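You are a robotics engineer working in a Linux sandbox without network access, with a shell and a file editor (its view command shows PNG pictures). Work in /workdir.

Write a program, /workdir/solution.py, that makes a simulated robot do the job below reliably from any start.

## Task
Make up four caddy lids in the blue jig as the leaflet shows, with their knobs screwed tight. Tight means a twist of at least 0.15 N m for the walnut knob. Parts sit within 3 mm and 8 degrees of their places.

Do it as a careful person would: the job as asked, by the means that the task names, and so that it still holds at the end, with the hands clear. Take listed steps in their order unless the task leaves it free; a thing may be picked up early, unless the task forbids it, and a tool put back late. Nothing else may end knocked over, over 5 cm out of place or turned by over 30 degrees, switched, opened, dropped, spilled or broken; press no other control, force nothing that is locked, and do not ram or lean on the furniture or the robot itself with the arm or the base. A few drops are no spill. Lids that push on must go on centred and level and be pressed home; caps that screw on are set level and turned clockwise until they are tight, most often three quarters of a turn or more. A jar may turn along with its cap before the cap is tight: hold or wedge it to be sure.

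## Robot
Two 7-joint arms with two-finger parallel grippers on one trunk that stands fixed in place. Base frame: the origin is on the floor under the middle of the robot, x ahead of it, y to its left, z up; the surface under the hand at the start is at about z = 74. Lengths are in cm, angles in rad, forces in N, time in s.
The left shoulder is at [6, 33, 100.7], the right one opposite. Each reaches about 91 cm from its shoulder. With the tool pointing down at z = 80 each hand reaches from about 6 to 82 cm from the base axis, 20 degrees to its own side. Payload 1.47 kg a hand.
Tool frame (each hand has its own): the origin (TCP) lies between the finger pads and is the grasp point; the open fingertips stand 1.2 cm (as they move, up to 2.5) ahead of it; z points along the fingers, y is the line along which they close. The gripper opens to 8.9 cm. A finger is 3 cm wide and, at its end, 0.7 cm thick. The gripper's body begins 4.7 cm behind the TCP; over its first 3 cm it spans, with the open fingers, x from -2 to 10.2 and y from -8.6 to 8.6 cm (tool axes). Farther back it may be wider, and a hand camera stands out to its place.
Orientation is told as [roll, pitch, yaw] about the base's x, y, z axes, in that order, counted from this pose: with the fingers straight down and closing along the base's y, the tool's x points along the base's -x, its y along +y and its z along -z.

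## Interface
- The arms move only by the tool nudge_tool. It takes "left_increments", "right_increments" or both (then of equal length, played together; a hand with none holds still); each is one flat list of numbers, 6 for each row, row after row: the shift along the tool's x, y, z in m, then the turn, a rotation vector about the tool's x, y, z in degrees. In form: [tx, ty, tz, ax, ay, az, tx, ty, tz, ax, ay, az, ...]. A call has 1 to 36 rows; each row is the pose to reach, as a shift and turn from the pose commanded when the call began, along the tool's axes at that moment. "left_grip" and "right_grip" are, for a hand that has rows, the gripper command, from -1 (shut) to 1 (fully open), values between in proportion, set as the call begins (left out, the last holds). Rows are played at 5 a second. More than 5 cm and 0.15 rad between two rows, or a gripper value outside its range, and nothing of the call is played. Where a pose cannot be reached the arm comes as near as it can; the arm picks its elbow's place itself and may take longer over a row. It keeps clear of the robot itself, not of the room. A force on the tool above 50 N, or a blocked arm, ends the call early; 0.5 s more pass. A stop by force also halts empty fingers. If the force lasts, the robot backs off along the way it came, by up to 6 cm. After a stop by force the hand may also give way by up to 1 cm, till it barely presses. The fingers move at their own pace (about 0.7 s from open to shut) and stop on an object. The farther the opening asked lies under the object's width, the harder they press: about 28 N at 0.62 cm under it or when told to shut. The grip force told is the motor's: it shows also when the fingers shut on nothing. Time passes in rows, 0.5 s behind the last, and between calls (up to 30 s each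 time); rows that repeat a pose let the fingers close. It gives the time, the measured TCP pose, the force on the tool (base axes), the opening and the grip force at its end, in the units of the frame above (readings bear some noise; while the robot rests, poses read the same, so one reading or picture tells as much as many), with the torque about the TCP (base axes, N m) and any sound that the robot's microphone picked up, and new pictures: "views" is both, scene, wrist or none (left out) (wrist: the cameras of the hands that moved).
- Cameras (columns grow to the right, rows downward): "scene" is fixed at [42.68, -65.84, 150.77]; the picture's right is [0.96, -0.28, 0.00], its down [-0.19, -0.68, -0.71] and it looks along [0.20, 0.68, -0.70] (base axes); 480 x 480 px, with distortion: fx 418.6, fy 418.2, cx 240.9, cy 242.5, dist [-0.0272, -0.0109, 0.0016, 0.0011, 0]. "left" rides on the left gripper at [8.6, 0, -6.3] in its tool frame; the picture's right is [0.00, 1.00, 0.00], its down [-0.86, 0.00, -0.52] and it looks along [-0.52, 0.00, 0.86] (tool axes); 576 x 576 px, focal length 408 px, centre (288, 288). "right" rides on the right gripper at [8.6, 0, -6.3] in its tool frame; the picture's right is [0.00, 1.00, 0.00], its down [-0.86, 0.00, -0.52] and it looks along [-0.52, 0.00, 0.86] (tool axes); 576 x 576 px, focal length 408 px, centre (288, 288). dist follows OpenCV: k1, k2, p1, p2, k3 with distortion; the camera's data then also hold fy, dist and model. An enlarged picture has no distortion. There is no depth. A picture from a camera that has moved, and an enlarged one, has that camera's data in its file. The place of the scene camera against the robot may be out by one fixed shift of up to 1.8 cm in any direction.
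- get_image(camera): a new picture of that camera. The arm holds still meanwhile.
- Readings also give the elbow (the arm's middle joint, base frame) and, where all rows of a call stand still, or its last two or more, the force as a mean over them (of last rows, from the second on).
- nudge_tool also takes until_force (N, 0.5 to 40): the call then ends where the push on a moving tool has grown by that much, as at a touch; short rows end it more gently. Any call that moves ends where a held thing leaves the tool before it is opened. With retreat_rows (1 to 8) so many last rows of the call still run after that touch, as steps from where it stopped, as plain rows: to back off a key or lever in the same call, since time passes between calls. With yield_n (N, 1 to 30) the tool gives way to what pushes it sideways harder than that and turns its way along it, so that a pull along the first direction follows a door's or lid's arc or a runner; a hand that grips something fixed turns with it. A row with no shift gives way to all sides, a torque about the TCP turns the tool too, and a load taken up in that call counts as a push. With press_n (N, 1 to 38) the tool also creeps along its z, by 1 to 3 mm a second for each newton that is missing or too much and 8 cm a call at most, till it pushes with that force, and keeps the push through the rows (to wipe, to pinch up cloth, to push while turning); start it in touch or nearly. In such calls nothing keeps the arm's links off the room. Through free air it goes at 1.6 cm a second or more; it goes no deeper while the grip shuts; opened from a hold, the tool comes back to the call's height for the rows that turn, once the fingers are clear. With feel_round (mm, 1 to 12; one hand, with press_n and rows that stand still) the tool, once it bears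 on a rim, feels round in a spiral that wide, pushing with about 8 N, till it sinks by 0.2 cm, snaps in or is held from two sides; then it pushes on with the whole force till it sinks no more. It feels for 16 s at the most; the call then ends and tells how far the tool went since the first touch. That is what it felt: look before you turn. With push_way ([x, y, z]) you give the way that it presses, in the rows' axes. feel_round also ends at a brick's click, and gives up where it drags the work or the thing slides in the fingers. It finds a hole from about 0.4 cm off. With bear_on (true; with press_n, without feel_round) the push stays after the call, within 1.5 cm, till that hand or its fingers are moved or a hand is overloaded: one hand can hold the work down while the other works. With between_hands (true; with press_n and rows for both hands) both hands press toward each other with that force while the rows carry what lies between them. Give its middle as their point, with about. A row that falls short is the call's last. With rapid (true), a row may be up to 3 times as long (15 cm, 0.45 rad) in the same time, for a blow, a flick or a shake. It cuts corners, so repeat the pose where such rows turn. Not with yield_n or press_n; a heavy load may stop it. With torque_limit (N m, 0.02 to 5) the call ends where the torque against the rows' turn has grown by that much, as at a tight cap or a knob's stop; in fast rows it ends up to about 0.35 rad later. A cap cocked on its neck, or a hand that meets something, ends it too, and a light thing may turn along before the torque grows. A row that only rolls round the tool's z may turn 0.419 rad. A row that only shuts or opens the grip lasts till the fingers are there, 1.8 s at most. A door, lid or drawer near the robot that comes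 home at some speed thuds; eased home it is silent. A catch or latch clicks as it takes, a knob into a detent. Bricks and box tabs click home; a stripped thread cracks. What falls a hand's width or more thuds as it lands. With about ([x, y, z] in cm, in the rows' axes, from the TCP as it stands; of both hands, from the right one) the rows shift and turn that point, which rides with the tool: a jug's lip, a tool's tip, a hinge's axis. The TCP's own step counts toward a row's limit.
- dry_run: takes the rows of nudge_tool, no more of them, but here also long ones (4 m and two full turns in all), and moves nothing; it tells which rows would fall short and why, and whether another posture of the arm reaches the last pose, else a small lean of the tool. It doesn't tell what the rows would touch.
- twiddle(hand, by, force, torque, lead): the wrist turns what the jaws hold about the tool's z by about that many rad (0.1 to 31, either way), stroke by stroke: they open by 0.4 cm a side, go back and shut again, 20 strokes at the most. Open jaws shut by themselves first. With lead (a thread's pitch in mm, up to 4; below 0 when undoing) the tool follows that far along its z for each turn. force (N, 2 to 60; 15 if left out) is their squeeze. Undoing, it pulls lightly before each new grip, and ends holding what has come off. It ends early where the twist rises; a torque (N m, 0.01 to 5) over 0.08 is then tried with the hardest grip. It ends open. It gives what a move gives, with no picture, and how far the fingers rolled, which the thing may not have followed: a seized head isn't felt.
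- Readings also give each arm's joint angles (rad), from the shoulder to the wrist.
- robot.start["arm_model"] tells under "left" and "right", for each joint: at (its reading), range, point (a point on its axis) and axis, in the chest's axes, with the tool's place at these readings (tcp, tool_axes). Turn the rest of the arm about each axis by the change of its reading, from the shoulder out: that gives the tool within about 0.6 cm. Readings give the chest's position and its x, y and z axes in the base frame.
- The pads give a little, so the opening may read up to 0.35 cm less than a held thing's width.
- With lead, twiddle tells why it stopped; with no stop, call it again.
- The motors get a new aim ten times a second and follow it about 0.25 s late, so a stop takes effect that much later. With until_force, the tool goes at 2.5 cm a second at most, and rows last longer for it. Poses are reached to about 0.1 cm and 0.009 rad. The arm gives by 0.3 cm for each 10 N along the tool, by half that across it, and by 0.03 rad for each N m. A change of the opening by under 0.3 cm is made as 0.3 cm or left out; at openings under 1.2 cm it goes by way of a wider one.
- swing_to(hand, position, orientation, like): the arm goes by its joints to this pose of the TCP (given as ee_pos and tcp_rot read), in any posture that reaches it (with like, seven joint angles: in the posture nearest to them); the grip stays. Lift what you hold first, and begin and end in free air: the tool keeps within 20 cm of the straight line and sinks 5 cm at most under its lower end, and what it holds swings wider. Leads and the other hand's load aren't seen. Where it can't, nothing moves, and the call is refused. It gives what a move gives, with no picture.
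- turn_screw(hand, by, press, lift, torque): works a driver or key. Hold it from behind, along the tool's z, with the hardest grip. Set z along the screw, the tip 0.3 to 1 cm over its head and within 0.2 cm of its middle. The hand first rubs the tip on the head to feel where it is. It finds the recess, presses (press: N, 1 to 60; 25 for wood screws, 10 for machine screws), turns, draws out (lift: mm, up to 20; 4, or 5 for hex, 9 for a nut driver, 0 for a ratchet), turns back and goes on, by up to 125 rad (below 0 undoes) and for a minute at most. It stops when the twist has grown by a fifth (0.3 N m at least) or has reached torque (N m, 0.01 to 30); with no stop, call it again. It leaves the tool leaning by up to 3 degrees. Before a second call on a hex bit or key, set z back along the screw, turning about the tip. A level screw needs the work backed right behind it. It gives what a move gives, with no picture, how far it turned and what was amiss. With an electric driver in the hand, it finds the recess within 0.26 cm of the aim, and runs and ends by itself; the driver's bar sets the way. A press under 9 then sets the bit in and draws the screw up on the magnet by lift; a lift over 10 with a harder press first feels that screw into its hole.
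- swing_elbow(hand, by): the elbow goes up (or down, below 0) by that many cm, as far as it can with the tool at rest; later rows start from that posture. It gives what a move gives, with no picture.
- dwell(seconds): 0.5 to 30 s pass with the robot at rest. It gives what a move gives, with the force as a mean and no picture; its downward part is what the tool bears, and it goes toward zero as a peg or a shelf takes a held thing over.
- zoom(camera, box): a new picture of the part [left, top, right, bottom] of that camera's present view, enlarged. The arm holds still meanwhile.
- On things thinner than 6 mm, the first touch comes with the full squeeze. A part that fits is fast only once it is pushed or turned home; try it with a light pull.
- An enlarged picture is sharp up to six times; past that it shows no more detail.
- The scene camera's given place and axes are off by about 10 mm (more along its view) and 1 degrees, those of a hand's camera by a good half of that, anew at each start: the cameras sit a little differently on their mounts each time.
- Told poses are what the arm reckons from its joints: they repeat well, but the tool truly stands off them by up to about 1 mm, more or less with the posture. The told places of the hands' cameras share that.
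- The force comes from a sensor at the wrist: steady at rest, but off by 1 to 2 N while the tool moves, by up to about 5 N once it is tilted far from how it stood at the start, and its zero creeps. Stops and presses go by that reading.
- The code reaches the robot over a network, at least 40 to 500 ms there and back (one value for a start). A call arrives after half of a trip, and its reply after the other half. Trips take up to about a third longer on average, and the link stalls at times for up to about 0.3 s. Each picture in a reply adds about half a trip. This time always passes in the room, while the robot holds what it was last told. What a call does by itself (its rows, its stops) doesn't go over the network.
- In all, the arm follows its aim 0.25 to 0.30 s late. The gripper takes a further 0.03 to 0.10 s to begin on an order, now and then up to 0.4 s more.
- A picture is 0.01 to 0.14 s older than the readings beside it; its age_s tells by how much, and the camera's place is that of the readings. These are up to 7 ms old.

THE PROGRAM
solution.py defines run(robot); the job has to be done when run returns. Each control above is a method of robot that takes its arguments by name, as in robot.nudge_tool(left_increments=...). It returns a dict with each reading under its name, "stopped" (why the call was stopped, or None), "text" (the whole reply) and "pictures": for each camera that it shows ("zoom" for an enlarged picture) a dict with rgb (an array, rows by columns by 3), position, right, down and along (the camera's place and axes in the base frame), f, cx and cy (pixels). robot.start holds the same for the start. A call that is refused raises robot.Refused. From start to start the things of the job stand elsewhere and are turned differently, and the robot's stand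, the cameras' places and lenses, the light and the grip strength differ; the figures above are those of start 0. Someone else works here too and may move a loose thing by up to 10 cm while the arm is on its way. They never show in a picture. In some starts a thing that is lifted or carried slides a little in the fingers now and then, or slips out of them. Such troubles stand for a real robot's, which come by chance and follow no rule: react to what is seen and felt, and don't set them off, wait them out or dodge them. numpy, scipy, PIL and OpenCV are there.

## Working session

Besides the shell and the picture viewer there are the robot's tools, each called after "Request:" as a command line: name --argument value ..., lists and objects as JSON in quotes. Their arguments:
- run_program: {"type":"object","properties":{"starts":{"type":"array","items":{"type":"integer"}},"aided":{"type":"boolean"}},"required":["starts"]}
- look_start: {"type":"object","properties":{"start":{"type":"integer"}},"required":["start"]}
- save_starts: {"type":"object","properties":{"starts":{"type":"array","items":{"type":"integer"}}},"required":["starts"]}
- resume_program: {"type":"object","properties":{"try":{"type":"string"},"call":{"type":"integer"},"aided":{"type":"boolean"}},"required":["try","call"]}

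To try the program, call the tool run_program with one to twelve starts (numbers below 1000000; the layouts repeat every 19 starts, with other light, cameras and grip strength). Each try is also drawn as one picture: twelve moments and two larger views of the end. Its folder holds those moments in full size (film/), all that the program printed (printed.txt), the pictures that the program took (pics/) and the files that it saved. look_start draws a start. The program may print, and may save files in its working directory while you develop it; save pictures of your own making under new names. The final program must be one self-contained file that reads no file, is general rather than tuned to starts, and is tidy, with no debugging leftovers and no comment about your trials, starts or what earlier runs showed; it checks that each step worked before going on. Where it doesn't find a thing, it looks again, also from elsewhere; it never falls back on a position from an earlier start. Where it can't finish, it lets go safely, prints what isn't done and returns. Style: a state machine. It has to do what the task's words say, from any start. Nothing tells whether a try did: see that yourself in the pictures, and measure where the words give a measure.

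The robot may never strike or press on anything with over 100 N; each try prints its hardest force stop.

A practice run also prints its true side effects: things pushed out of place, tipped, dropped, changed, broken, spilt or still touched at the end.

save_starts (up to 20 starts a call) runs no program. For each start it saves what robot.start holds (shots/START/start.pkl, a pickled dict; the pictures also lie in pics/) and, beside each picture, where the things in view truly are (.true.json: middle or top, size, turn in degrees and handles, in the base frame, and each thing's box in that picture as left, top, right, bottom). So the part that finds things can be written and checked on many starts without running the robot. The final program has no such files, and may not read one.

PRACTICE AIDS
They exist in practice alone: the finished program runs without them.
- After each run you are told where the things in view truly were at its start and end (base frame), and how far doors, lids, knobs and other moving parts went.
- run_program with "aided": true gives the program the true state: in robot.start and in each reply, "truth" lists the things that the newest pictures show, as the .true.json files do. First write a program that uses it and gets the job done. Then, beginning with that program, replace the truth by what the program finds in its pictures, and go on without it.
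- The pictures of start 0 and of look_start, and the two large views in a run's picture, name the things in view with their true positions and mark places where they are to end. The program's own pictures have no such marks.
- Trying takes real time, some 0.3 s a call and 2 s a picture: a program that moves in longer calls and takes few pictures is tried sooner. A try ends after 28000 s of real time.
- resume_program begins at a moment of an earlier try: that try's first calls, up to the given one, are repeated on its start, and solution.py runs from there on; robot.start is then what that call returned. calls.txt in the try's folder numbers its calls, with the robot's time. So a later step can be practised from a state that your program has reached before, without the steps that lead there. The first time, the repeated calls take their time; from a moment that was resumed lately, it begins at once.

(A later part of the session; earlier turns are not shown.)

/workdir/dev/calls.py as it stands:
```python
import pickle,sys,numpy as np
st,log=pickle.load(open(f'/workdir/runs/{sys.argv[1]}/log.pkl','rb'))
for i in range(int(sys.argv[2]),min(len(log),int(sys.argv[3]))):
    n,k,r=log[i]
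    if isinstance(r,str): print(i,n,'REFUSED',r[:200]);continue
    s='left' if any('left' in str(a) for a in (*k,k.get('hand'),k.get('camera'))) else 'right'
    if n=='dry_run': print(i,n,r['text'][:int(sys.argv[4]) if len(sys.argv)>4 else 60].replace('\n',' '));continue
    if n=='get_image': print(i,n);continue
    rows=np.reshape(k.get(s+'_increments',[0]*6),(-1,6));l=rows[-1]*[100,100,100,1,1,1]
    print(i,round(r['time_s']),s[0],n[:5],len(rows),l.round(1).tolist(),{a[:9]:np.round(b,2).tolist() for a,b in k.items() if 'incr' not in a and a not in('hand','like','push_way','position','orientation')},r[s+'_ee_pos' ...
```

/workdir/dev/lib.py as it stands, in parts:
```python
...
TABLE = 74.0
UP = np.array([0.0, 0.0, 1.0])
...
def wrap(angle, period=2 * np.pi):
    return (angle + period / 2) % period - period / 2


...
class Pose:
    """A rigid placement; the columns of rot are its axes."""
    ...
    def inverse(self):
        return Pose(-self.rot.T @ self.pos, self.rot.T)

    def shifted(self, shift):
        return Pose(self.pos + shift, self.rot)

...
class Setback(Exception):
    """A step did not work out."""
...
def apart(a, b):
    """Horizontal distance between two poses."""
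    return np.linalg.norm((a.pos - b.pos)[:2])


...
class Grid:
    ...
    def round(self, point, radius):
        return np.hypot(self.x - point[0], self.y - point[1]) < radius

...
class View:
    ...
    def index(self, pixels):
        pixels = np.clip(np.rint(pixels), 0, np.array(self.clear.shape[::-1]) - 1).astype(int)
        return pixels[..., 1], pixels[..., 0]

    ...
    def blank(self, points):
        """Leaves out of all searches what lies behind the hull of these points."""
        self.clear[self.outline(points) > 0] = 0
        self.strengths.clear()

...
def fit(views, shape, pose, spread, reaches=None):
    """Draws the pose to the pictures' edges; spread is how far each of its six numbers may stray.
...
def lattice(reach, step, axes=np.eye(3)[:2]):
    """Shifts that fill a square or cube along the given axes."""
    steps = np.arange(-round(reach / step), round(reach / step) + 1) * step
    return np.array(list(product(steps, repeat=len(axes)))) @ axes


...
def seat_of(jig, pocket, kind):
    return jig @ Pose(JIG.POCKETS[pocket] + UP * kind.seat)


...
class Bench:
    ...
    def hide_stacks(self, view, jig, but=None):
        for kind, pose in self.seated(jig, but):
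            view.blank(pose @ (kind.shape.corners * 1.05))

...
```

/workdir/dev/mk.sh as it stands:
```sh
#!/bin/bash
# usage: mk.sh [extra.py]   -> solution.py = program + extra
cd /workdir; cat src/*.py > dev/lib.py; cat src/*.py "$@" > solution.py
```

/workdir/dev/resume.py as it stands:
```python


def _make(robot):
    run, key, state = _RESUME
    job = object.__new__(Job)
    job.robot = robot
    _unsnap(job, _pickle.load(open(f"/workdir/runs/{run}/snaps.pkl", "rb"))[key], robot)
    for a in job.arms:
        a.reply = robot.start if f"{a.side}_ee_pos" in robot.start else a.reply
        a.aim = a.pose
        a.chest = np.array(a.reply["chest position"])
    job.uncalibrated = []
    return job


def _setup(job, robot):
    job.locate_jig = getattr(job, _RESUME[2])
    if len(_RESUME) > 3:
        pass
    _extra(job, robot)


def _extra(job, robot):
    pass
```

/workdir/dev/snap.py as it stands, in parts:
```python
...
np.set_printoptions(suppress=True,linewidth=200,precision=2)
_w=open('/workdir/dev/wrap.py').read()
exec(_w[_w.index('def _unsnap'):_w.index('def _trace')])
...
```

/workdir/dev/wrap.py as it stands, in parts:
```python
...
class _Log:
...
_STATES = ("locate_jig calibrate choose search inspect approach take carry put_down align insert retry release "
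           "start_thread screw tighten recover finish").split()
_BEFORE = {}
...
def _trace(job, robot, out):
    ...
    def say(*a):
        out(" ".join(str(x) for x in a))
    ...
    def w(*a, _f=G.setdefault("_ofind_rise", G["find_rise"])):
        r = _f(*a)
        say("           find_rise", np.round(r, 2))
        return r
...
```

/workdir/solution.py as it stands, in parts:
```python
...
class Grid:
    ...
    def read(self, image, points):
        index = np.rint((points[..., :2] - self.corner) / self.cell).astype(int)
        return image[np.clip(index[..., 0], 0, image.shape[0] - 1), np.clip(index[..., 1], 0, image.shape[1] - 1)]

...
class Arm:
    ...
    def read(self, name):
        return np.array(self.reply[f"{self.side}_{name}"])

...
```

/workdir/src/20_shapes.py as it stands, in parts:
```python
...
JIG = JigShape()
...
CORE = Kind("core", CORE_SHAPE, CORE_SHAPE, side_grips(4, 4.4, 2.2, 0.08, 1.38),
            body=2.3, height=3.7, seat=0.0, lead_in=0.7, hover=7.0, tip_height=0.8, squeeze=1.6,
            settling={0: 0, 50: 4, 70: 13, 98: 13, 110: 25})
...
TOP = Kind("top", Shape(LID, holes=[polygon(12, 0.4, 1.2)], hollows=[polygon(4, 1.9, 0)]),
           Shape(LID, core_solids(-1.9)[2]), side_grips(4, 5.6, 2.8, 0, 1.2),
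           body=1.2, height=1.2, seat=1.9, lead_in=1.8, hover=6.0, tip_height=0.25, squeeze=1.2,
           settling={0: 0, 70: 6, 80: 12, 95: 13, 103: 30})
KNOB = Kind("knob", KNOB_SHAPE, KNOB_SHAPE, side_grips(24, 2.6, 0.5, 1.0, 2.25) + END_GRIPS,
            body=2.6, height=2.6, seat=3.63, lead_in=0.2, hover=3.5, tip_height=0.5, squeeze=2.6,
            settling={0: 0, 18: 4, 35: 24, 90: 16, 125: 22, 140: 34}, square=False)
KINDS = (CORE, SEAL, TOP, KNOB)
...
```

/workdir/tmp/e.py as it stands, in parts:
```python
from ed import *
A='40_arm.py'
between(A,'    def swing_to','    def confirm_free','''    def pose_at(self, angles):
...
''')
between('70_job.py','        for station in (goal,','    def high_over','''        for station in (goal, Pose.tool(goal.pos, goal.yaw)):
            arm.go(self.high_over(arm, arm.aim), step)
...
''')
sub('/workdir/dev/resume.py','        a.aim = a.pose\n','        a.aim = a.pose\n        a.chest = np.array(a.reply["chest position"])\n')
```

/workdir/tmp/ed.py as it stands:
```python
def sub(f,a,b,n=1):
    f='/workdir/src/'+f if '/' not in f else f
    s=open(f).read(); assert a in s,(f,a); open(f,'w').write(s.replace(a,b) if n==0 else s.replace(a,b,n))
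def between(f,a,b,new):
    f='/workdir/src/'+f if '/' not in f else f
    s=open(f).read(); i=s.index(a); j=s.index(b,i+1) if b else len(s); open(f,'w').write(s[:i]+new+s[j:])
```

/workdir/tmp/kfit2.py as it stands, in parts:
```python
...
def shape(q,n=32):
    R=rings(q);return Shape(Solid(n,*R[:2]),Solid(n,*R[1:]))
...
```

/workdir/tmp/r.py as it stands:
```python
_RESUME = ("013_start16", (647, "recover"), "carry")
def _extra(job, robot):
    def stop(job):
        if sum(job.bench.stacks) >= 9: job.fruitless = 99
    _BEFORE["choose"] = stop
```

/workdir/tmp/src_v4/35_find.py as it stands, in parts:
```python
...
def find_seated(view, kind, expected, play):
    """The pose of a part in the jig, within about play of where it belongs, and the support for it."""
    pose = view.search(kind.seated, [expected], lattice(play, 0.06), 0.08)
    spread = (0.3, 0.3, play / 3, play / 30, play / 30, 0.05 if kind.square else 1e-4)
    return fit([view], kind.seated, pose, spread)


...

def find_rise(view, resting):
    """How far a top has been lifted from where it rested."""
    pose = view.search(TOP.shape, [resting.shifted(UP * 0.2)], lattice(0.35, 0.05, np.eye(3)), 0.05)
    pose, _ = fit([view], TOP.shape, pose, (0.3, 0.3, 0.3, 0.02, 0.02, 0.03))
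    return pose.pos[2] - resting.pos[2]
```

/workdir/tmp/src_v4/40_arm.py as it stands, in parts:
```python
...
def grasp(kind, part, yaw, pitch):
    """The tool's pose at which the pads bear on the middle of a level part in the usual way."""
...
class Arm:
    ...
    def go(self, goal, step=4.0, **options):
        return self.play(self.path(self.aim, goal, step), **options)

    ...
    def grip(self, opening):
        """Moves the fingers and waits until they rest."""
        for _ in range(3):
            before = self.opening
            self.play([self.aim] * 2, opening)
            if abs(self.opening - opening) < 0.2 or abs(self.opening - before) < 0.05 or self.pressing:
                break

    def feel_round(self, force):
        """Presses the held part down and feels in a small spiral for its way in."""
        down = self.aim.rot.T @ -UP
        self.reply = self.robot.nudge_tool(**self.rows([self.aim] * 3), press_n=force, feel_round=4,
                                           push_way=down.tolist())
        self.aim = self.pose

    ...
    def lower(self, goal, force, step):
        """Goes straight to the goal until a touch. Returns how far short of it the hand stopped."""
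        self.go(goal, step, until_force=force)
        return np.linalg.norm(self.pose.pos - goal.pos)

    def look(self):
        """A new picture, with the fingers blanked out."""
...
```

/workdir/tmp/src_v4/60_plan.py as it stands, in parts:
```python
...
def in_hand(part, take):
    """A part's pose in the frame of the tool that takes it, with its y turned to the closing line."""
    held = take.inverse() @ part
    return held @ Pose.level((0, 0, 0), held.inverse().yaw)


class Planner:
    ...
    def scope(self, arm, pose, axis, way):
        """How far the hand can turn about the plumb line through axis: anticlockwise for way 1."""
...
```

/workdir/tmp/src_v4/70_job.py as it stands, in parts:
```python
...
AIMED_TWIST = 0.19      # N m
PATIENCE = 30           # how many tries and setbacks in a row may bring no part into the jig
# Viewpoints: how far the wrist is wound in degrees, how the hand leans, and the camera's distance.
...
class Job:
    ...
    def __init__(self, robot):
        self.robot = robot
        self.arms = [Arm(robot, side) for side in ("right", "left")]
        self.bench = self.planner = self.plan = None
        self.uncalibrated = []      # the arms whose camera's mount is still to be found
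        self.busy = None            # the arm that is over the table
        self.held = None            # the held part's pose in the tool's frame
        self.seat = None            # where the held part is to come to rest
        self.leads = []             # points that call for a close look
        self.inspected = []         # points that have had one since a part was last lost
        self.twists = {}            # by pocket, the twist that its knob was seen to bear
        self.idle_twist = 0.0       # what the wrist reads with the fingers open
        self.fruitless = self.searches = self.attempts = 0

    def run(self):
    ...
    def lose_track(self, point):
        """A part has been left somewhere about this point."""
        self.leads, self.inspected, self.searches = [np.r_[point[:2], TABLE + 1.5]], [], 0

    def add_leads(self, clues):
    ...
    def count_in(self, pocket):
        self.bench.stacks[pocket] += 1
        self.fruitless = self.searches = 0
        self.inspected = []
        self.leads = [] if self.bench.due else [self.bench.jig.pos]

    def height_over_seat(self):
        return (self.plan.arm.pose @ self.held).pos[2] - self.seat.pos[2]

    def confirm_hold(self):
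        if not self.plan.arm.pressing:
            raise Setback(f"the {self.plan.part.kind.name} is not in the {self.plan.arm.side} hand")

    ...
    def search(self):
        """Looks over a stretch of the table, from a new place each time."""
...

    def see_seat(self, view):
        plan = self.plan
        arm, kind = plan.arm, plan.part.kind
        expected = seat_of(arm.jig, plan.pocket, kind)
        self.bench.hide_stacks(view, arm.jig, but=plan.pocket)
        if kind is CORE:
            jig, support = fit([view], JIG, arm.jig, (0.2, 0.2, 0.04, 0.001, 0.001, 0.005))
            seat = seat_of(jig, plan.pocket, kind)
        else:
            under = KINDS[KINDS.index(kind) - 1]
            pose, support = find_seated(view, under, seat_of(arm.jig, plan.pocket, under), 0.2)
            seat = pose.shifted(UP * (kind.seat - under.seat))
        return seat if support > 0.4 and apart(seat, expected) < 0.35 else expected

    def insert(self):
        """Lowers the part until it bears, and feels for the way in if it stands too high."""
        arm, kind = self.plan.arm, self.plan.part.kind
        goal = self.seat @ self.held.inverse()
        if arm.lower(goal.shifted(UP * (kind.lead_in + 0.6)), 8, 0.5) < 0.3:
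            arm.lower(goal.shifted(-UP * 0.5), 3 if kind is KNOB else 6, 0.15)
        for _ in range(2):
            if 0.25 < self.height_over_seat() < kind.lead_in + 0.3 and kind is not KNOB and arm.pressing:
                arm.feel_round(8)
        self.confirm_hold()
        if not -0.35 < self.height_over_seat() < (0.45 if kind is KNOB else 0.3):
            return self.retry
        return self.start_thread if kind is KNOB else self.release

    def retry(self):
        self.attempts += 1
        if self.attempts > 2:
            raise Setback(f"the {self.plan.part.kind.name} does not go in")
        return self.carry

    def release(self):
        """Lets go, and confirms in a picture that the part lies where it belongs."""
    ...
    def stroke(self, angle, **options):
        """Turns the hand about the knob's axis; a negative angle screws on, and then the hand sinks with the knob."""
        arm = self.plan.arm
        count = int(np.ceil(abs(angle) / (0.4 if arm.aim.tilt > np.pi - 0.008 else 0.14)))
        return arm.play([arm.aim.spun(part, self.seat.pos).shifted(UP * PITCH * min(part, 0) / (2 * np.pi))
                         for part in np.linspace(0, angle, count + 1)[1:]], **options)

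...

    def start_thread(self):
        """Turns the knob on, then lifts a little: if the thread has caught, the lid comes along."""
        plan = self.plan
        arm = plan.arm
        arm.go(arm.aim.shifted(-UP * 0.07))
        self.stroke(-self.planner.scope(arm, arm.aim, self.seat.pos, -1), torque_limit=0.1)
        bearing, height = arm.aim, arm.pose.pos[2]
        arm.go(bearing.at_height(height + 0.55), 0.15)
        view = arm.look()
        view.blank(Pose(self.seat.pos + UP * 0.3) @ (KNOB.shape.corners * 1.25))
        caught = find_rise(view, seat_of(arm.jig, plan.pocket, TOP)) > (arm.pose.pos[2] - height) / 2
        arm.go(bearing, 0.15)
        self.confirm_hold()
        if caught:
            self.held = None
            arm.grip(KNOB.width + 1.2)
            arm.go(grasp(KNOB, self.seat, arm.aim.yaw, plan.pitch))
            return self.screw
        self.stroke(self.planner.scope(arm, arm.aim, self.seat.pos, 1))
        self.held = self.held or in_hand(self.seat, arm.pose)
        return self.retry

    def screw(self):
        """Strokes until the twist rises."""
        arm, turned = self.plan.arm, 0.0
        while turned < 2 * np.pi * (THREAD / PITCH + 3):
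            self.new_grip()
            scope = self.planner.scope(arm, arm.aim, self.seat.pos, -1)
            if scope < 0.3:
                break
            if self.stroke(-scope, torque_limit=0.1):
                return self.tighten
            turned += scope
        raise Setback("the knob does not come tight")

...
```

```bash
cd /workdir; PYTHONPATH=tmp:$PYTHONPATH python - <<'E'
from ed import *
between('35_find.py','def find_rise(',None,'''def find_rise(before, after, resting):
    """How far a top that was resting about there has risen between two pictures."""
    start, _ = find_seated(before, TOP, resting, 0.2)
    pose = after.search(TOP.seated, [start], lattice(0.6, 0.03, UP[None]), 0.05)
    pose, _ = fit([after], TOP.seated, pose, (0.05, 0.05, 0.3, 0.01, 0.01, 0.01))
    return pose.pos[2] - start.pos[2]
''')
between('70_job.py','    def start_thread(self):','    def screw(self):','''    def look_past_knob(self):
        view = self.plan.arm.look()
        view.blank(Pose(self.seat.pos + UP * 0.15) @ (KNOB.shape.corners * 1.25))
        return view

    def start_thread(self):
        """Gives the knob its first turn under a light push."""
        arm = self.plan.arm
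        arm.go(arm.aim.shifted(-UP * 0.07))
        self.stroke(-self.planner.scope(arm, arm.aim, self.seat.pos, -1), torque_limit=0.1)
        self.confirm_hold()
        return self.try_thread

    def try_thread(self):
        """Lifts the knob by less than the pocket's depth: if the thread has caught, the lid comes along."""
        plan = self.plan
        arm = plan.arm
        start, before = arm.pose, self.look_past_knob()
        for _ in range(8):
            arm.go(arm.aim.shifted(UP * 0.12))
            lift = arm.pose.pos[2] - start.pos[2]
            if lift > 0.22:
                break
        if find_rise(before, self.look_past_knob(), seat_of(arm.jig, plan.pocket, TOP)) < lift / 2:
            self.held = self.held or in_hand(self.seat, start)
            return self.retry
        self.held = None
        arm.go(arm.aim.shifted(-UP * lift), 0.15)
        arm.grip(KNOB.width + 1.2)
        arm.go(grasp(KNOB, self.seat, arm.aim.yaw, plan.pitch))
        return self.screw

''')
between('70_job.py','    def see_seat(self, view):','    def retry(self):','''    def see_seat(self, view):
        """Where the held part is to rest. A part beneath that is not as it was left is struck from its stack."""
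        plan = self.plan
        arm, kind = plan.arm, plan.part.kind
        expected = seat_of(arm.jig, plan.pocket, kind)
        self.bench.hide_stacks(view, arm.jig, but=plan.pocket)
        if kind is CORE:
            jig, support = fit([view], JIG, arm.jig, (0.2, 0.2, 0.04, 0.001, 0.001, 0.005))
            seat = seat_of(jig, plan.pocket, kind)
        else:
            under = KINDS[KINDS.index(kind) - 1]
            pose, support = find_seated(view, under, seat_of(arm.jig, plan.pocket, under), 0.2)
            if support < 0.52:
                self.bench.stacks[plan.pocket] -= 1
                self.lose_track(expected.pos)
                raise Setback(f"the {under.name} of lid {plan.pocket + 1} no longer sits in its place")
            seat = pose.shifted(UP * (kind.seat - under.seat))
        return seat if support > 0.4 and apart(seat, expected) < 0.35 else expected

    def insert(self):
        """Lowers the part until it bears. One that stands a little high is felt in; one far off is looked at anew."""
        arm, kind = self.plan.arm, self.plan.part.kind
        goal = self.seat @ self.held.inverse()
        if arm.lower(goal.shifted(UP * (kind.lead_in + 0.6)), 8, 0.5) < 0.3:
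            arm.lower(goal.shifted(-UP * 0.5), 3 if kind is KNOB else 6, 0.15)
        near = kind.lead_in + 0.3 if self.attempts else 0.9
        for _ in range(2):
            if 0.25 < self.height_over_seat() < near and kind is not KNOB and arm.pressing:
                arm.feel_round(8)
        self.confirm_hold()
        if not -0.35 < self.height_over_seat() < (0.45 if kind is KNOB else 0.3):
            return self.retry
        return self.start_thread if kind is KNOB else self.release

''')
sub('40_arm.py','feel_round=4','feel_round=3')
sub('70_job.py','''        self.leads, self.inspected, self.searches = [np.r_[point[:2], TABLE + 1.5]], [], 0
''','''        self.leads.insert(0, np.r_[point[:2], TABLE + 1.5])
        self.inspected, self.searches = [], 0
''')
sub('70_job.py','''        self.fruitless = self.searches = 0
        self.inspected = []
        self.leads = [] if self.bench.due else [self.bench.jig.pos]
''','''        if sum(self.bench.stacks) > self.most_in:
            self.most_in, self.fruitless = sum(self.bench.stacks), 0
        self.inspected, self.searches = [], 0
        self.leads = [] if self.bench.due else [self.bench.jig.pos]
''')
sub('70_job.py','''        self.fruitless = self.searches = self.attempts = 0
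''','''        self.most_in = 0            # the most parts that the jig has held so far
        self.fruitless = self.searches = self.attempts = 0
''')
sub('70_job.py','may bring no part into the jig','may bring the job no further')
sub('/workdir/dev/wrap.py','"start_thread screw','"start_thread try_thread screw')
sub('/workdir/dev/wrap.py','''say("           find_rise", np.round(r, 2))''','''say("           find_rise", np.round(r, 2), "lift", np.round(a[1].camera.pos - a[0].camera.pos, 2))''')
sub('/workdir/dev/resume.py','    job.uncalibrated = []\n','    job.uncalibrated = []\n    job.most_in = sum(job.bench.stacks)\n')
E
sed -n 60,231p src/60_plan.py
```

```text
    def scope(self, arm, pose, axis, way):
        """How far the hand can turn about the plumb line through axis: anticlockwise for way 1."""
        hand, angle = hand_points(KNOB.width + FINGER_ROOM), 0.0
        while angle < 6:
            turned = pose.spun(way * (angle + 0.1), axis)
            if (arm.slack(turned) < 0.5 or abs(arm.swing(turned) - np.pi) > np.pi - SWING_LIMIT - 0.15
                    or self.bench.tall_gap(turned @ hand) < 1):
                break
            angle += 0.1
        return angle

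    # -------- straight into the jig

    def grasps(self, arm, kind, place, pitch, boxes, turning=False):
        """Usual tool poses for a level part, each with its cost. With turning there is room to start a thread."""
        hand, options = hand_points(kind.width + FINGER_ROOM), []
        for yaw in place.yaw + np.arange(0, 2 * np.pi - 0.01, QUARTER if kind.square else np.pi / 12):
            pose = grasp(kind, place, yaw, pitch)
            cost = self.strain(arm, pose)
            if cost < np.inf:
                cost += self.crowding(pose, hand, boxes)
            if turning and cost < np.inf:
                scope = self.scope(arm, pose, place.pos, -1)
                cost += 0.3 * max(0, 4 - scope) if scope >= FIRST_TURN else np.inf
            if cost < np.inf:
                options.append((cost, pose))
        return options

    def direct(self, parts):
        """The cheapest plan for each pair of a part and a pocket."""
        plans, kind = {}, self.bench.due
        boxes = {part: self.bench.boxes(part) for part in (*parts, None)}
        for pitch, arm in product(PITCHES[np.abs(PITCHES) < np.radians(16 if kind is KNOB else 31)], self.arms):
            takes = [(*option, part) for part in parts
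                     for option in self.grasps(arm, kind, part.pose, pitch, boxes[part])]
            puts = [(*option, pocket) for pocket in self.bench.open_pockets(kind) if takes for option in
                    self.grasps(arm, kind, seat_of(arm.jig, pocket, kind), pitch, boxes[None], turning=kind is KNOB)]
            for (first, take, part), (second, put, pocket) in product(takes, puts):
                cost = 7 * abs(pitch) + first + second + 0.15 * abs(wrap(take.yaw - put.yaw))
                if (part, pocket) not in plans or cost < plans[part, pocket].cost:
                    plans[part, pocket] = Plan(cost, arm, part, take, put, kind.width, kind.width + FINGER_ROOM,
                                               pocket, pitch)
        return plans

    def in_place(self, part):
        """The plan for screwing on a knob that stands on its stud."""
        place, boxes = Pose(part.pose.pos), self.bench.boxes(part)
        plans = [Plan(cost + 7 * abs(pitch), arm, part, pose, pose, KNOB.width, KNOB.width + FINGER_ROOM,
                      part.pocket, pitch)
                 for pitch, arm in product(PITCHES[:7], self.arms)
                 for cost, pose in self.grasps(arm, KNOB, place, pitch, boxes, turning=True)]
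        return min(plans, key=attrgetter("cost"), default=None)

    # -------- by way of the table

    def takes(self, part):
        """Yields cost, pose, width and opening of the ways in which a hand fits on a part as it lies."""
        boxes = self.bench.boxes(part)
        for grip, spare in product(part.kind.grips, (FINGER_ROOM, 0.8)):
            frame, tip = part.pose @ grip.frame, fingertip(grip.width)
            roll = np.arcsin(np.clip(frame.rot[2, 1], -1, 1))
            face = frame @ (lattice(1, 0.2, np.eye(3)[[0, 2]]) * (grip.halves[0], 0, grip.halves[1]) * 0.91)
            hand = np.concatenate([hand_points(grip.width + spare), finger_points(grip.width, ((1.2, 0, 0),))])
            for pitch, aside in product(PITCHES if abs(roll) < 0.75 else (), (0, 0.9, -0.9)):
                for depth in np.arange(1.2, -2.5, -0.15):
                    pose = Pose.tool(frame.pos, frame.yaw, pitch, roll).nudged([aside, 0, depth - tip, 0, 0, 0])
                    across, _, along = (pose.inverse() @ face).T
                    area = 4 * np.prod(grip.halves) * np.mean((np.abs(across) < 1.2) & (along < tip))
                    if area < 0.3:
                        break
                    cost = self.crowding(pose, hand, boxes)
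                    if cost < np.inf:
                        yield (cost + grip.cost + 2 * (FINGER_ROOM - spare) + 3 * abs(pitch) + 5 * abs(roll)
                               + abs(aside) + 4 * max(0, 1.2 - area), pose, grip.width, grip.width + spare)
                        break

    @staticmethod
    def rests(kind, held, opening):
        """Costs and tool poses, the best first, for letting a held part go over the origin so that it ends upright.

        A part that cannot be turned so far at once is laid on its side.
        """
        hand, options = hand_points(opening), []
        for pitch in np.radians(np.arange(-48, 61, 3)):
            tool = Pose.tool((0, 0, 0), 0, pitch)
            part = tool @ held
            under = (part @ kind.shape.corners)[:, 2].min()
            drop = max(0, under - (tool @ hand)[:, 2].min() + 0.1)
            options.append((kind.cost_of_tilt(part.tilt) + (3 if kind.square else 8) * drop + 2 * abs(pitch),
                            tool.shifted([*-(part @ kind.middle)[:2], drop - under])))
        return sorted(options, key=itemgetter(0))

    def set_down(self, arm, kind, held, opening, start):
        """Cost and tool pose for putting a held part down at a free place that is handy for the arm.

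        A part that is left on its side has its upper end toward the shoulder, for the next grip.
        """
        handy = arm.shoulder + 55 * unit((self.bench.jig.pos - arm.shoulder) * (1, 0.5, 0))
        hand, boxes, best = hand_points(opening), self.bench.boxes(), (np.inf, None)
        for (cost, rest), spot, yaw in product(self.rests(kind, held, opening), self.bench.free_spots(handy),
                                               start.yaw + np.arange(12) * np.pi / 6):
            if cost > best[0]:
                break
            put = Pose.level(spot, yaw) @ rest
            cost += self.strain(arm, put) + 0.04 * apart(put, start) + 0.3 * abs(wrap(yaw - start.yaw))
            if kind.cost_of_tilt((put @ held).tilt) > 10:
                axis = (put @ held).rot[:2, 2]
                cost += 3 * (np.linalg.norm(axis) - axis @ unit((arm.shoulder - spot)[:2]))
            if cost < best[0]:
                best = min(best, (cost + self.crowding(put, hand, boxes), put), key=itemgetter(0))
        return best

    def relay(self, part):
        """The plan that brings a part, however it lies, to a free and handy place on the table."""
        options = []
        for cost, take, width, opening in self.takes(part):
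            held = in_hand(part.pose, take)
            strain, arm = min(((self.strain(arm, take), arm) for arm in self.arms), key=itemgetter(0))
            if strain < np.inf:
                options.append((cost + strain + self.rests(part.kind, held, opening)[0][0],
                                Plan(cost + strain, arm, part, take, None, width, opening)))
        plans = []
        for _, plan in sorted(options, key=itemgetter(0))[:6]:
            cost, put = self.set_down(plan.arm, part.kind, in_hand(part.pose, plan.take), plan.opening, plan.take)
            if put is not None:
                plans.append(replace(plan, cost=plan.cost + cost, put=put))
        return min(plans, key=attrgetter("cost"), default=None)

    def next_plan(self, busy):
        """Shares the parts out among the pockets and picks the next move; parts that lie astray come first."""
        parts, pockets = self.bench.parts(self.bench.due), self.bench.open_pockets(self.bench.due)
        for part in parts:
            plan = part.astray and (self.relay(part) if part.pocket is None else self.in_place(part))
            if plan:
                return plan
        parts = [part for part in parts if not part.astray]
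        direct = self.direct(parts)
        costs = [[min(direct[part, pocket].cost, AWKWARD) if (part, pocket) in direct else AWKWARD
                  for pocket in pockets] for part in parts]
        pairs = [(parts[i], pockets[k]) for i, k in zip(*linear_sum_assignment(np.reshape(costs, (-1, len(pockets)))))]
        plans = [direct[pair] for pair in pairs if pair in direct]
        if all(plan.cost >= AWKWARD for plan in plans):
            relays = [self.relay(part) for part, _ in pairs]
            plans += [replace(plan, cost=plan.cost + 2) for plan in relays if plan]
        return min(plans, key=lambda plan: plan.cost + 2 * (plan.arm is not busy), default=None)

    # -------- ways

    def kept_clear(self, arm, pose):
        """The pose, brought as far toward the shoulder as it takes to reach it and to stay off tall things."""
        pose, hand = arm.drawn_in(pose), hand_points(OPEN)
        for _ in range(15):
            if self.bench.tall_gap(pose @ hand) > 2:
                break
            pose = pose.shifted(unit((arm.shoulder - pose.pos) * (1, 1, 0)))
        return pose

    def route(self, arm, goal, height, step, opening):
        """Poses up to a height, across and down to the goal, drawn in as far as tall things and the reach ask."""
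        hand, start = hand_points(opening), arm.aim
        over = [pose.at_height(max(pose.pos[2], height)) for pose in (start, goal)]
        routes = []
        for inward in (0, 5, 10, 16, 24):
            drawn = [pose.shifted(inward * unit((arm.shoulder - pose.pos) * (1, 1, 0))) for pose in over]
            stops = [start]
            for stop in (over[0], *drawn, over[1]):
                if np.linalg.norm(stop.pos - stops[-1].pos) > 0.5 and np.linalg.norm(stop.pos - goal.pos) > 0.5:
                    stops.append(stop)
            poses = [pose for a, b in zip(stops, stops[1:] + [goal]) for pose in arm.path(a, b, step)]
            margins = np.array([min(self.bench.tall_gap(pose @ hand), 5 * arm.slack(pose)) for pose in poses])
            routes.append((np.square(np.maximum(2 - margins, 0)).sum() + 0.1 * inward, poses))
        return min(routes, key=itemgetter(0))[1]
```

```bash
cd /workdir; echo '_RESUME = ("018_start1006", (267, "choose"), "choose")' > tmp/r.py; dev/mk.sh dev/wrap.py dev/resume.py tmp/r.py; python -c "import ast;ast.parse(open('solution.py').read())"; grep " choose knob" runs/018_start1011/trace.txt | head -3 | cut -c1-120
```

```text
   438 #261-261 choose knob [ 53.36 -31.91  74.  ] right cost 0.0 pitch 0 swing 61>91 pocket 1 cpu 7
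   562 #315-315 choose knob [ 74.24 -17.91  74.  ] right cost 0.3 pitch 0 swing 72>96 pocket 3 cpu 5
   603 #338-338 choose knob ASTRAY [ 72.27 -13.47  75.29] left cost 9.1 pitch 0 swing 135>53 pocket None 
```

Request:
resume_program --try "018_start1006" --call 267

```text
start 1006: the program ran to its end; ended at 912 s after 249 calls; force stops 0; side effects: none; picture: runs/019_start1006/film.png
truly, at the start (base frame, cm): lid core middle [37.4, 17.1, 75.8], turned -62.0 degrees; lid seal middle [49.5, 18.2, 75.7], turned -77.0 degrees; bamboo top middle [43.0, -41.1, 74.6], turned 71.0 degrees; lid core middle [71.0, -11.5, 75.8], turned 69.0 degrees; lid seal middle [51.5, 9.4, 75.7], turned -77.0 degrees; bamboo top middle [48.5, -55.6, 74.6], turned -18.0 degrees; lid core middle [43.5, 31.1, 75.8], turned 19.0 degrees; lid seal middle [57.3, 20.0, 75.7], turned -77.0 degrees; bamboo top middle [63.4, -35.4, 74.6], turned 116.0 degrees; lid core middle [59.2, 39.0, 75.8], turned 92.0 degrees; lid seal middle [59.3, 11.2, 75.7], turned -77.0 degrees; bamboo top middle [55.3, -44.7, 74.6], turned -69.0 degrees; walnut knob middle [36.9, -14.0, 75.3], turned -20.0 degrees; walnut knob middle [73.8, -49.0, 75.3], turned -127.0 degrees; walnut knob middle [72.2, -21.6, 75.3], turned -28.0 degrees; walnut knob middle [48.0, -25.1, 75.3], turned -121.0 degrees
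truly, at the end (base frame, cm): lid core middle [53.2, -4.2, 76.6], turned -90.0 degrees; lid seal middle [62.8, -4.2, 76.4], turned -92.0 degrees; lid core middle [62.8, -13.8, 76.6], turned -1.0 degrees; lid seal middle [53.2, -4.1, 76.4], turned -91.0 degrees; bamboo top middle [53.3, -13.8, 77.3], turned -1.0 degrees; lid core middle [62.8, -4.2, 76.6], turned -1.0 degrees; lid seal middle [53.3, -13.8, 76.4], turned -91.0 degrees; bamboo top middle [62.8, -13.8, 77.3], turned 88.0 degrees; lid core middle [53.2, -13.8, 76.6], turned 90.0 degrees; lid seal middle [62.8, -13.8, 76.4], turned -2.0 degrees; bamboo top middle [62.8, -4.2, 77.3], turned -92.0 degrees; walnut knob middle [62.8, -4.2, 79.2], turned 140.0 degrees; walnut knob middle [62.8, -13.8, 79.2], turned 42.0 degrees; tea brick middle [54.0, 78.0, 74.9], turned -89.0 degrees
All four lids are made up and tight.
The knob of lid 1 bore 0.204 N m.
The knob of lid 2 bore 0.205 N m.
The knob of lid 3 bore 0.206 N m.
The knob of lid 4 bore 0.195 N m.
sim 912 s, real 600 s, 249 calls, r/runs/019_start1006
```

```bash
cd /workdir; grep -v " carry\| approach\| take\| screw" runs/019_start1006/trace.txt | cut -c1-130 | head -50; grep " choose knob" runs/018_start1011/trace.txt | cut -c1-120 | sed -n 4,8p
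```

```text
     0 #0-0 choose knob [ 72.21 -21.6   74.01] right cost 0.0 pitch 0 swing 70>91 pocket 2 cpu 6
           find_held knob [-0.04  0.01 -0.21] [-0.16 -0.02 -0.  ] 0.90
           find_seated top [ 0.11 -0.14 -0.06] [ 0.05 -0.13  0.07] 0.91
   473 #9-10 align w 2.56 seat [ 0.11 -0.14 -0.06] 
   478 #10-12 insert h 0.05 off [0.01 0.03] F [-0.1 -0.3  0. ] 
   482 #12-14 start_thread  
           find_seated top [ 0.1  -0.07 -0.03] [0.08 0.09 0.05] 1.00
           find_rise 0.25 lift [-0.04 -0.03  0.26]
   490 #14-23 try_thread  
   560 #47-55 tighten {2: 0.206} 
           find_seated knob [ 0.03  0.08 -0.  ] [0.27 0.16 0.  ] 0.89
   563 #55-58 release  
   563 #58-58 choose knob [ 36.86 -14.28  73.99] right cost 0.0 pitch 0 swing 106>102 pocket 0 
           find_held knob [ 0.03 -0.02  0.01] [ 0.12 -0.01 -0.  ] 0.85
           find_seated top [ 0.1   0.06 -0.04] [ 0.03 -0.04  0.06] 0.96
   584 #67-68 align w 2.53 seat [ 0.1   0.06 -0.04] 
   589 #68-70 insert h 0.03 off [-0.05  0.01] F [-0.7 -0.3  0.3] 
   594 #70-72 start_thread  
           find_seated top [ 0.08  0.1  -0.02] [0.11 0.13 0.15] 1.00
           find_rise 0.17 lift [-0.03 -0.04  0.26]
   601 #72-80 try_thread  
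   670 #104-110 tighten {2: 0.206, 0: 0.204} 
           find_seated knob [-0.01  0.13 -0.11] [1.19 0.25 0.  ] 0.85
   674 #110-113 release  
   674 #113-113 choose knob [ 47.97 -25.27  74.01] right cost 0.0 pitch 0 swing 85>94 pocket 1 
           find_held knob [-0.    0.01  0.02] [ 0.12  0.08 -0.  ] 0.84
           find_seated top [ 0.1   0.04 -0.03] [ 0.08 -0.07 -0.7 ] 1.00
   694 #125-126 align w 2.59 seat [ 0.1   0.04 -0.03] 
   699 #126-128 insert h 0.07 off [-0.04  0.01] F [-0.1 -0.4  0.1] 
   703 #128-130 start_thread  
           find_seated top [ 0.12  0.12 -0.03] [ 0.07  0.16 -0.81] 1.00
           find_rise 0.32 lift [ 0.07 -0.12  0.42]
   711 #130-139 try_thread  
   779 #163-171 tighten {2: 0.206, 0: 0.204, 1: 0.205} 
           find_seated knob [ 0.04  0.14 -0.1 ] [ 1.31 -0.53  0.  ] 0.87
   783 #171-174 release  
   783 #174-174 choose knob [ 73.83 -49.01  74.  ] right cost 0.1 pitch 0 swing 62>97 pocket 3 
           find_held knob [-0.02  0.02 -0.01] [ 0.05 -0.02 -0.  ] 0.94
           find_seated top [ 0.12 -0.11 -0.04] [ 0.13 -0.07  0.08] 1.00
   806 #186-187 align w 2.56 seat [ 0.12 -0.11 -0.04] 
   811 #187-189 insert h 0.03 off [-0.06  0.07] F [-0.1  0.   0.2] 
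   815 #189-191 start_thread  
           find_seated top [ 0.06  0.   -0.04] [0.06 0.14 0.4 ] 1.00
           find_rise 0.22 lift [ 0.01 -0.08  0.31]
   823 #191-200 try_thread  
   892 #224-232 tighten {2: 0.206, 0: 0.204, 1: 0.205, 3: 0.195} 
           find_seated knob [ 0.    0.08 -0.1 ] [1.04 0.41 0.  ] 0.81
   895 #232-235 release  
   908 #235-247 inspect [4, 4, 4, 4] [0, 0, 0, 0] leads [] 
   912 #247-249 finish  
   653 #362-362 choose knob ASTRAY [37.96  0.01 76.62] right cost 28.3 pitch 0 swing 315>292 pocket None cpu 11
   718 #393-393 choose knob ASTRAY [ 46.4  -16.91  75.26] right cost 6.9 pitch 0 swing 288>218 pocket None cpu 6
   776 #424-424 choose knob [ 51.66 -27.42  74.  ] right cost 0.0 pitch 0 swing 37>51 pocket 3 
   892 #489-489 choose knob ASTRAY [50.24  3.66 79.05] left cost 0.5 pitch 0 swing 138>146 pocket None cpu 6
```

View /workdir/runs/019_start1006/film.png

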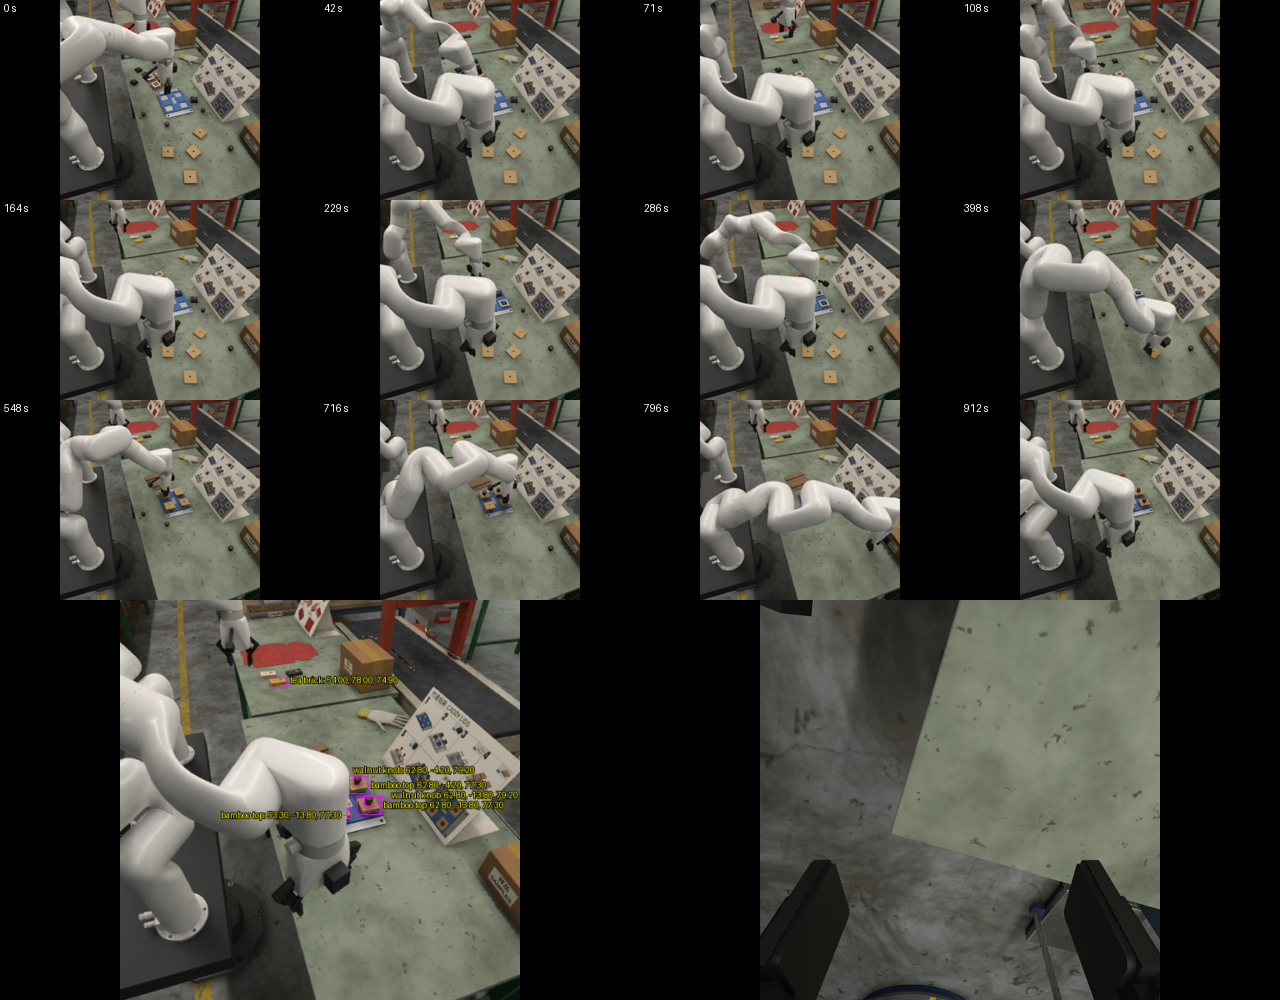

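```bash
cd /workdir; PYTHONPATH=tmp:$PYTHONPATH python - <<'E'
from ed import *
sub('70_job.py','if lift > 0.22:','if lift > 0.27:')
sub('70_job.py','seat_of(arm.jig, plan.pocket, TOP)) < lift / 2:','seat_of(arm.jig, plan.pocket, TOP)) < 0.08:')
E
cat > tmp/r.py <<'E'
_RESUME = ("018_start1006", (267, "choose"), "choose")
def _extra(job, robot):
    rng = np.random.default_rng(1); n = [0]
    def off(job):
        if job.plan.part.kind is KNOB and job.attempts < 2:
            n[0] += 1
            a = rng.uniform(0, 6.28); r = (0.6, 0.4, 0.5, 0.3, 0.45, 0.35, 0.4, 0.25)[(n[0] - 1) % 8]
            job.say("           inject", r, round(a, 1))
            job.seat = job.seat.shifted([r * np.cos(a), r * np.sin(a), 0])
    _BEFORE["insert"] = off
E
dev/mk.sh dev/wrap.py dev/resume.py tmp/r.py
```

```text
(no output)
```

Request:
resume_program --try "018_start1006" --call 267

```text
start 1006: the program ran to its end; ended at 1057 s after 343 calls; force stops 0; side effects: none; picture: runs/020_start1006/film.png
truly, at the start (base frame, cm): lid core middle [37.4, 17.1, 75.8], turned -62.0 degrees; lid seal middle [49.5, 18.2, 75.7], turned -77.0 degrees; bamboo top middle [43.0, -41.1, 74.6], turned 71.0 degrees; lid core middle [71.0, -11.5, 75.8], turned 69.0 degrees; lid seal middle [51.5, 9.4, 75.7], turned -77.0 degrees; bamboo top middle [48.5, -55.6, 74.6], turned -18.0 degrees; lid core middle [43.5, 31.1, 75.8], turned 19.0 degrees; lid seal middle [57.3, 20.0, 75.7], turned -77.0 degrees; bamboo top middle [63.4, -35.4, 74.6], turned 116.0 degrees; lid core middle [59.2, 39.0, 75.8], turned 92.0 degrees; lid seal middle [59.3, 11.2, 75.7], turned -77.0 degrees; bamboo top middle [55.3, -44.7, 74.6], turned -69.0 degrees; walnut knob middle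 [36.9, -14.0, 75.3], turned -20.0 degrees; walnut knob middle [73.8, -49.0, 75.3], turned -127.0 degrees; walnut knob middle [72.2, -21.6, 75.3], turned -28.0 degrees; walnut knob middle [48.0, -25.1, 75.3], turned -121.0 degrees
truly, at the end (base frame, cm): lid core middle [62.8, -13.8, 76.6], turned 0.0 degrees; bamboo top middle [53.1, -13.8, 77.3], turned -1.0 degrees; bamboo top middle [62.8, -13.7, 77.3], turned 89.0 degrees; bamboo top middle [62.8, -4.2, 77.3], turned -92.0 degrees; walnut knob middle [62.8, -4.2, 79.2], turned -65.0 degrees; walnut knob middle [62.8, -13.8, 79.2], turned -19.0 degrees; tea brick middle [54.0, 78.0, 74.9], turned -89.0 degrees
All four lids are made up and tight.
The knob of lid 1 bore 0.200 N m.
The knob of lid 2 bore 0.201 N m.
The knob of lid 3 bore 0.218 N m.
The knob of lid 4 bore 0.218 N m.
sim 1056 s, real 840 s, 343 calls, r/runs/020_start1006
```

```bash
cd /workdir; grep -v " carry\| approach\| take\| screw\| align\|find_seated\|start_thread\|try_thread" runs/020_start1006/trace.txt | cut -c1-130 | head -70
```

```text
     0 #0-0 choose knob [ 72.21 -21.6   74.01] right cost 0.0 pitch 0 swing 70>91 pocket 2 cpu 6
           find_held knob [-0.1   0.07 -0.16] [-0.04 -0.03  0.01] 0.92
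           inject 0.6 3.2
   476 #10-12 insert h 0.13 off [0.09 0.05] F [-0.2 -0.5  0.4] 
           find_rise -0.02 lift [ 0.01 -0.02  0.3 ]
   483 #20-20 retry  
           find_held knob [ 0.09 -0.13  0.  ] [-0.09 -0.06 -0.  ] 0.91
           inject 0.4 6.0
   498 #27-29 insert h 0.11 off [-0.04 -0.06] F [ 0.1 -0.3  0.3] 
           find_rise 0.03 lift [ 0.01 -0.    0.33]
   506 #37-37 retry  
           find_held knob [ 0.    0.01 -0.3 ] [ 0.05 -0.03 -0.01] 0.83
   521 #44-46 insert h 0.03 off [-0.04  0.05] F [-0.3 -0.3  0. ] 
           find_rise 0.32 lift [-0.02 -0.08  0.34]
   603 #81-88 tighten {2: 0.218} 
   606 #88-91 release  
   606 #91-91 choose knob [ 36.86 -14.28  73.99] right cost 0.0 pitch 0 swing 106>102 pocket 0 
           find_held knob [-0.04 -0.02 -0.02] [-0.12 -0.   -0.  ] 0.88
           inject 0.5 0.9
   633 #101-103 insert h 0.08 off [ 0.02 -0.01] F [-0.1  0.1  0.4] 
           find_rise -0.02 lift [ 0.02 -0.03  0.3 ]
   641 #111-111 retry  
           find_held knob [ 0.05  0.02 -0.01] [-0.1   0.01 -0.  ] 0.90
           inject 0.3 6.0
   656 #118-120 insert h 0.11 off [0.09 0.03] F [ 0.  -0.3  0.2] 
           find_rise 0.54 lift [0.04 0.01 0.53]
   758 #159-170 tighten {2: 0.218, 0: 0.2} 
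   762 #170-173 release  
   762 #173-173 choose knob [ 47.97 -25.27  74.01] right cost 0.0 pitch 0 swing 85>94 pocket 1 
           find_held knob [ 0.11 -0.02  0.05] [-0.05  0.04 -0.  ] 0.85
           inject 0.45 2.0
   783 #183-185 insert h 0.08 off [0.01 0.  ] F [ 0.2 -0.3  0.1] 
           find_rise -0.01 lift [ 0.02 -0.03  0.32]
   790 #193-193 retry  
           find_held knob [ 0.01 -0.04  0.02] [-0.05 -0.06 -0.  ] 0.94
           inject 0.35 2.7
   806 #200-202 insert h 0.04 off [0.04 0.07] F [-0.1 -0.2  0.4] 
           find_rise 0.24 lift [-0.08  0.    0.36]
   903 #237-252 tighten {2: 0.218, 0: 0.2, 1: 0.201} 
   906 #252-255 release  
   906 #255-255 choose knob [ 73.83 -49.01  74.  ] right cost 0.1 pitch 0 swing 62>97 pocket 3 
           find_held knob [-0.2   0.02 -0.03] [ 0.18  0.2  -0.  ] 0.89
           inject 0.4 5.2
   929 #265-267 insert h 0.10 off [-0.03 -0.04] F [ 0.1 -0.4  0.1] 
           find_rise -0.02 lift [ 0.04 -0.02  0.32]
   937 #275-275 retry  
           find_held knob [ 0.03 -0.08 -0.05] [ 0.03 -0.02 -0.  ] 0.93
           inject 0.25 2.6
   954 #282-284 insert h 0.05 off [0.05 0.  ] F [ 0.5 -0.2  0.1] 
           find_rise 0.33 lift [-0.02 -0.03  0.36]
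  1037 #319-326 tighten {2: 0.218, 0: 0.2, 1: 0.201, 3: 0.218} 
  1040 #326-329 release  
  1052 #329-341 inspect [4, 4, 4, 4] [0, 0, 0, 0] leads [] 
  1056 #341-343 finish  
```

```bash
cd /workdir; grep "try_thread" runs/020_start1006/trace.txt | tr '\n' ' '; echo; python dev/calls.py 020_start1006 120 134 20 | cut -c1-170;  python dev/calls.py 020_start1006 202 214 20 | cut -c1-170
```

```text
   483 #14-20 try_thread      506 #31-37 try_thread      534 #48-57 try_thread      641 #105-111 try_thread      672 #122-131 try_thread      790 #187-193 try_thread      818 #204-213 try_thread      937 #269-275 try_thread      966 #286-295 try_thread   
120 657 r nudge 1 [-0.0, -0.0, 0.1, 0.0, 0.0, 0.0] {} [63.23, -4.22, 81.54] -75 F [-0.1, -0.3, 1.6] M 0.01 w 2.56 24.0 
121 664 r nudge 29 [0.0, -0.1, 0.1, 0.3, 1.2, -130.8] {'torque_li': 0.1} [63.02, -4.26, 81.49] 56 F [-2.3, -0.3, 3.4] M 0.03 w 2.53 24.1 
122 get_image
123 665 r nudge 1 [0.0, 0.0, -0.1, 0.0, 0.0, 0.0] {} [63.01, -4.26, 81.49] 56 F [-0.4, -0.4, 0.4] M 0.02 w 2.53 24.2 
124 666 r nudge 1 [0.0, 0.0, -0.1, 0.0, 0.0, 0.0] {} [63.01, -4.28, 81.51] 56 F [-1.9, 0.3, -1.1] M 0.01 w 2.53 23.6 
125 667 r nudge 1 [0.0, 0.0, -0.1, 0.0, 0.0, 0.0] {} [63.02, -4.3, 81.69] 56 F [-2.7, 0.3, -1.3] M 0.0 w 2.53 24.2 
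126 668 r nudge 1 [0.0, 0.0, -0.1, 0.0, 0.0, 0.0] {} [63.06, -4.29, 82.0] 56 F [-2.8, -1.3, 1.4] M 0.01 w 2.53 23.8 
127 get_image
128 670 r nudge 4 [-0.0, -0.0, 0.5, 0.0, 0.0, 0.0] {} [63.02, -4.25, 81.47] 56 F [-3.3, -0.4, 2.3] M 0.0 w 2.53 23.9 
129 672 r nudge 2 [0.0, 0.0, 0.0, 0.0, 0.0, 0.0] {'right_gri': -0.15} [63.02, -4.25, 81.47] 56 F [-0.2, -0.1, -0.1] M 0.01 w 3.81 0.1 
130 672 r nudge 1 [-0.0, -0.1, 0.0, 0.7, -0.3, 0.0] {} [63.24, -4.27, 81.36] 56 F [-0.1, -0.2, -0.3] M 0.01 w 3.81 0.0 
131 674 r nudge 2 [0.0, 0.0, 0.0, 0.0, 0.0, 0.0] {'right_gri': -0.15} [63.21, -4.23, 81.38] 56 F [-0.2, -0.2, -0.1] M 0.01 w 3.81 0.1 
132 677 r nudge 14 [0.0, 0.0, -0.0, -0.0, 0.1, 56.3] {} [63.19, -4.27, 81.39] -1 F [-0.1, -0.3, -0.2] M 0.01 w 3.81 0.0 
133 679 r nudge 2 [0.0, 0.0, 0.0, 0.0, 0.0, 0.0] {'right_gri': -1.0} [63.14, -4.26, 81.39] -1 F [-0.2, 0.0, 0.0] M 0.01 w 2.59 24.0 
202 807 r nudge 1 [0.0, -0.0, 0.1, 0.0, 0.0, 0.0] {} [62.64, -13.44, 81.37] -75 F [-0.2, -0.3, 1.7] M 0.02 w 2.53 24.0 
203 810 r nudge 11 [-0.2, -0.3, 0.1, -0.1, 0.3, -125.1] {'torque_li': 0.1} [62.56, -13.89, 81.32] 50 F [4.9, -0.3, 0.1] M 0.05 w 2.53 24.2 
204 get_image
205 812 r nudge 1 [-0.0, -0.0, -0.1, 0.0, 0.0, 0.0] {} [62.53, -13.87, 81.33] 50 F [5.3, -1.6, -0.9] M 0.04 w 2.56 23.8 
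206 812 r nudge 1 [-0.0, -0.0, -0.1, 0.0, 0.0, 0.0] {} [62.49, -13.88, 81.41] 50 F [4.4, -1.1, -1.5] M 0.04 w 2.56 24.1 
207 813 r nudge 1 [-0.0, -0.0, -0.1, 0.0, 0.0, 0.0] {} [62.48, -13.87, 81.44] 50 F [4.4, -1.3, -1.8] M 0.04 w 2.56 24.1 
208 814 r nudge 1 [-0.0, -0.0, -0.1, 0.0, 0.0, 0.0] {} [62.46, -13.88, 81.66] 50 F [4.3, -1.4, -1.7] M 0.03 w 2.56 24.2 
209 get_image
210 816 r nudge 3 [0.0, 0.0, 0.3, 0.0, 0.0, 0.0] {} [62.48, -13.88, 81.4] 50 F [3.4, -1.5, 0.8] M 0.03 w 2.56 23.6 
211 817 r nudge 2 [0.0, 0.0, 0.0, 0.0, 0.0, 0.0] {'right_gri': -0.15} [62.32, -13.71, 81.33] 50 F [0.0, -0.4, -0.1] M 0.01 w 3.81 0.0 
212 818 r nudge 1 [-0.2, 0.0, -0.1, -0.2, 0.4, 0.0] {} [62.43, -13.63, 81.42] 50 F [-0.1, -0.2, 0.1] M 0.01 w 3.81 0.1 
213 820 r nudge 2 [0.0, 0.0, 0.0, 0.0, 0.0, 0.0] {'right_gri': -0.15} [62.44, -13.58, 81.41] 50 F [-0.1, -0.1, -0.2] M 0.01 w 3.81 0.0 
```

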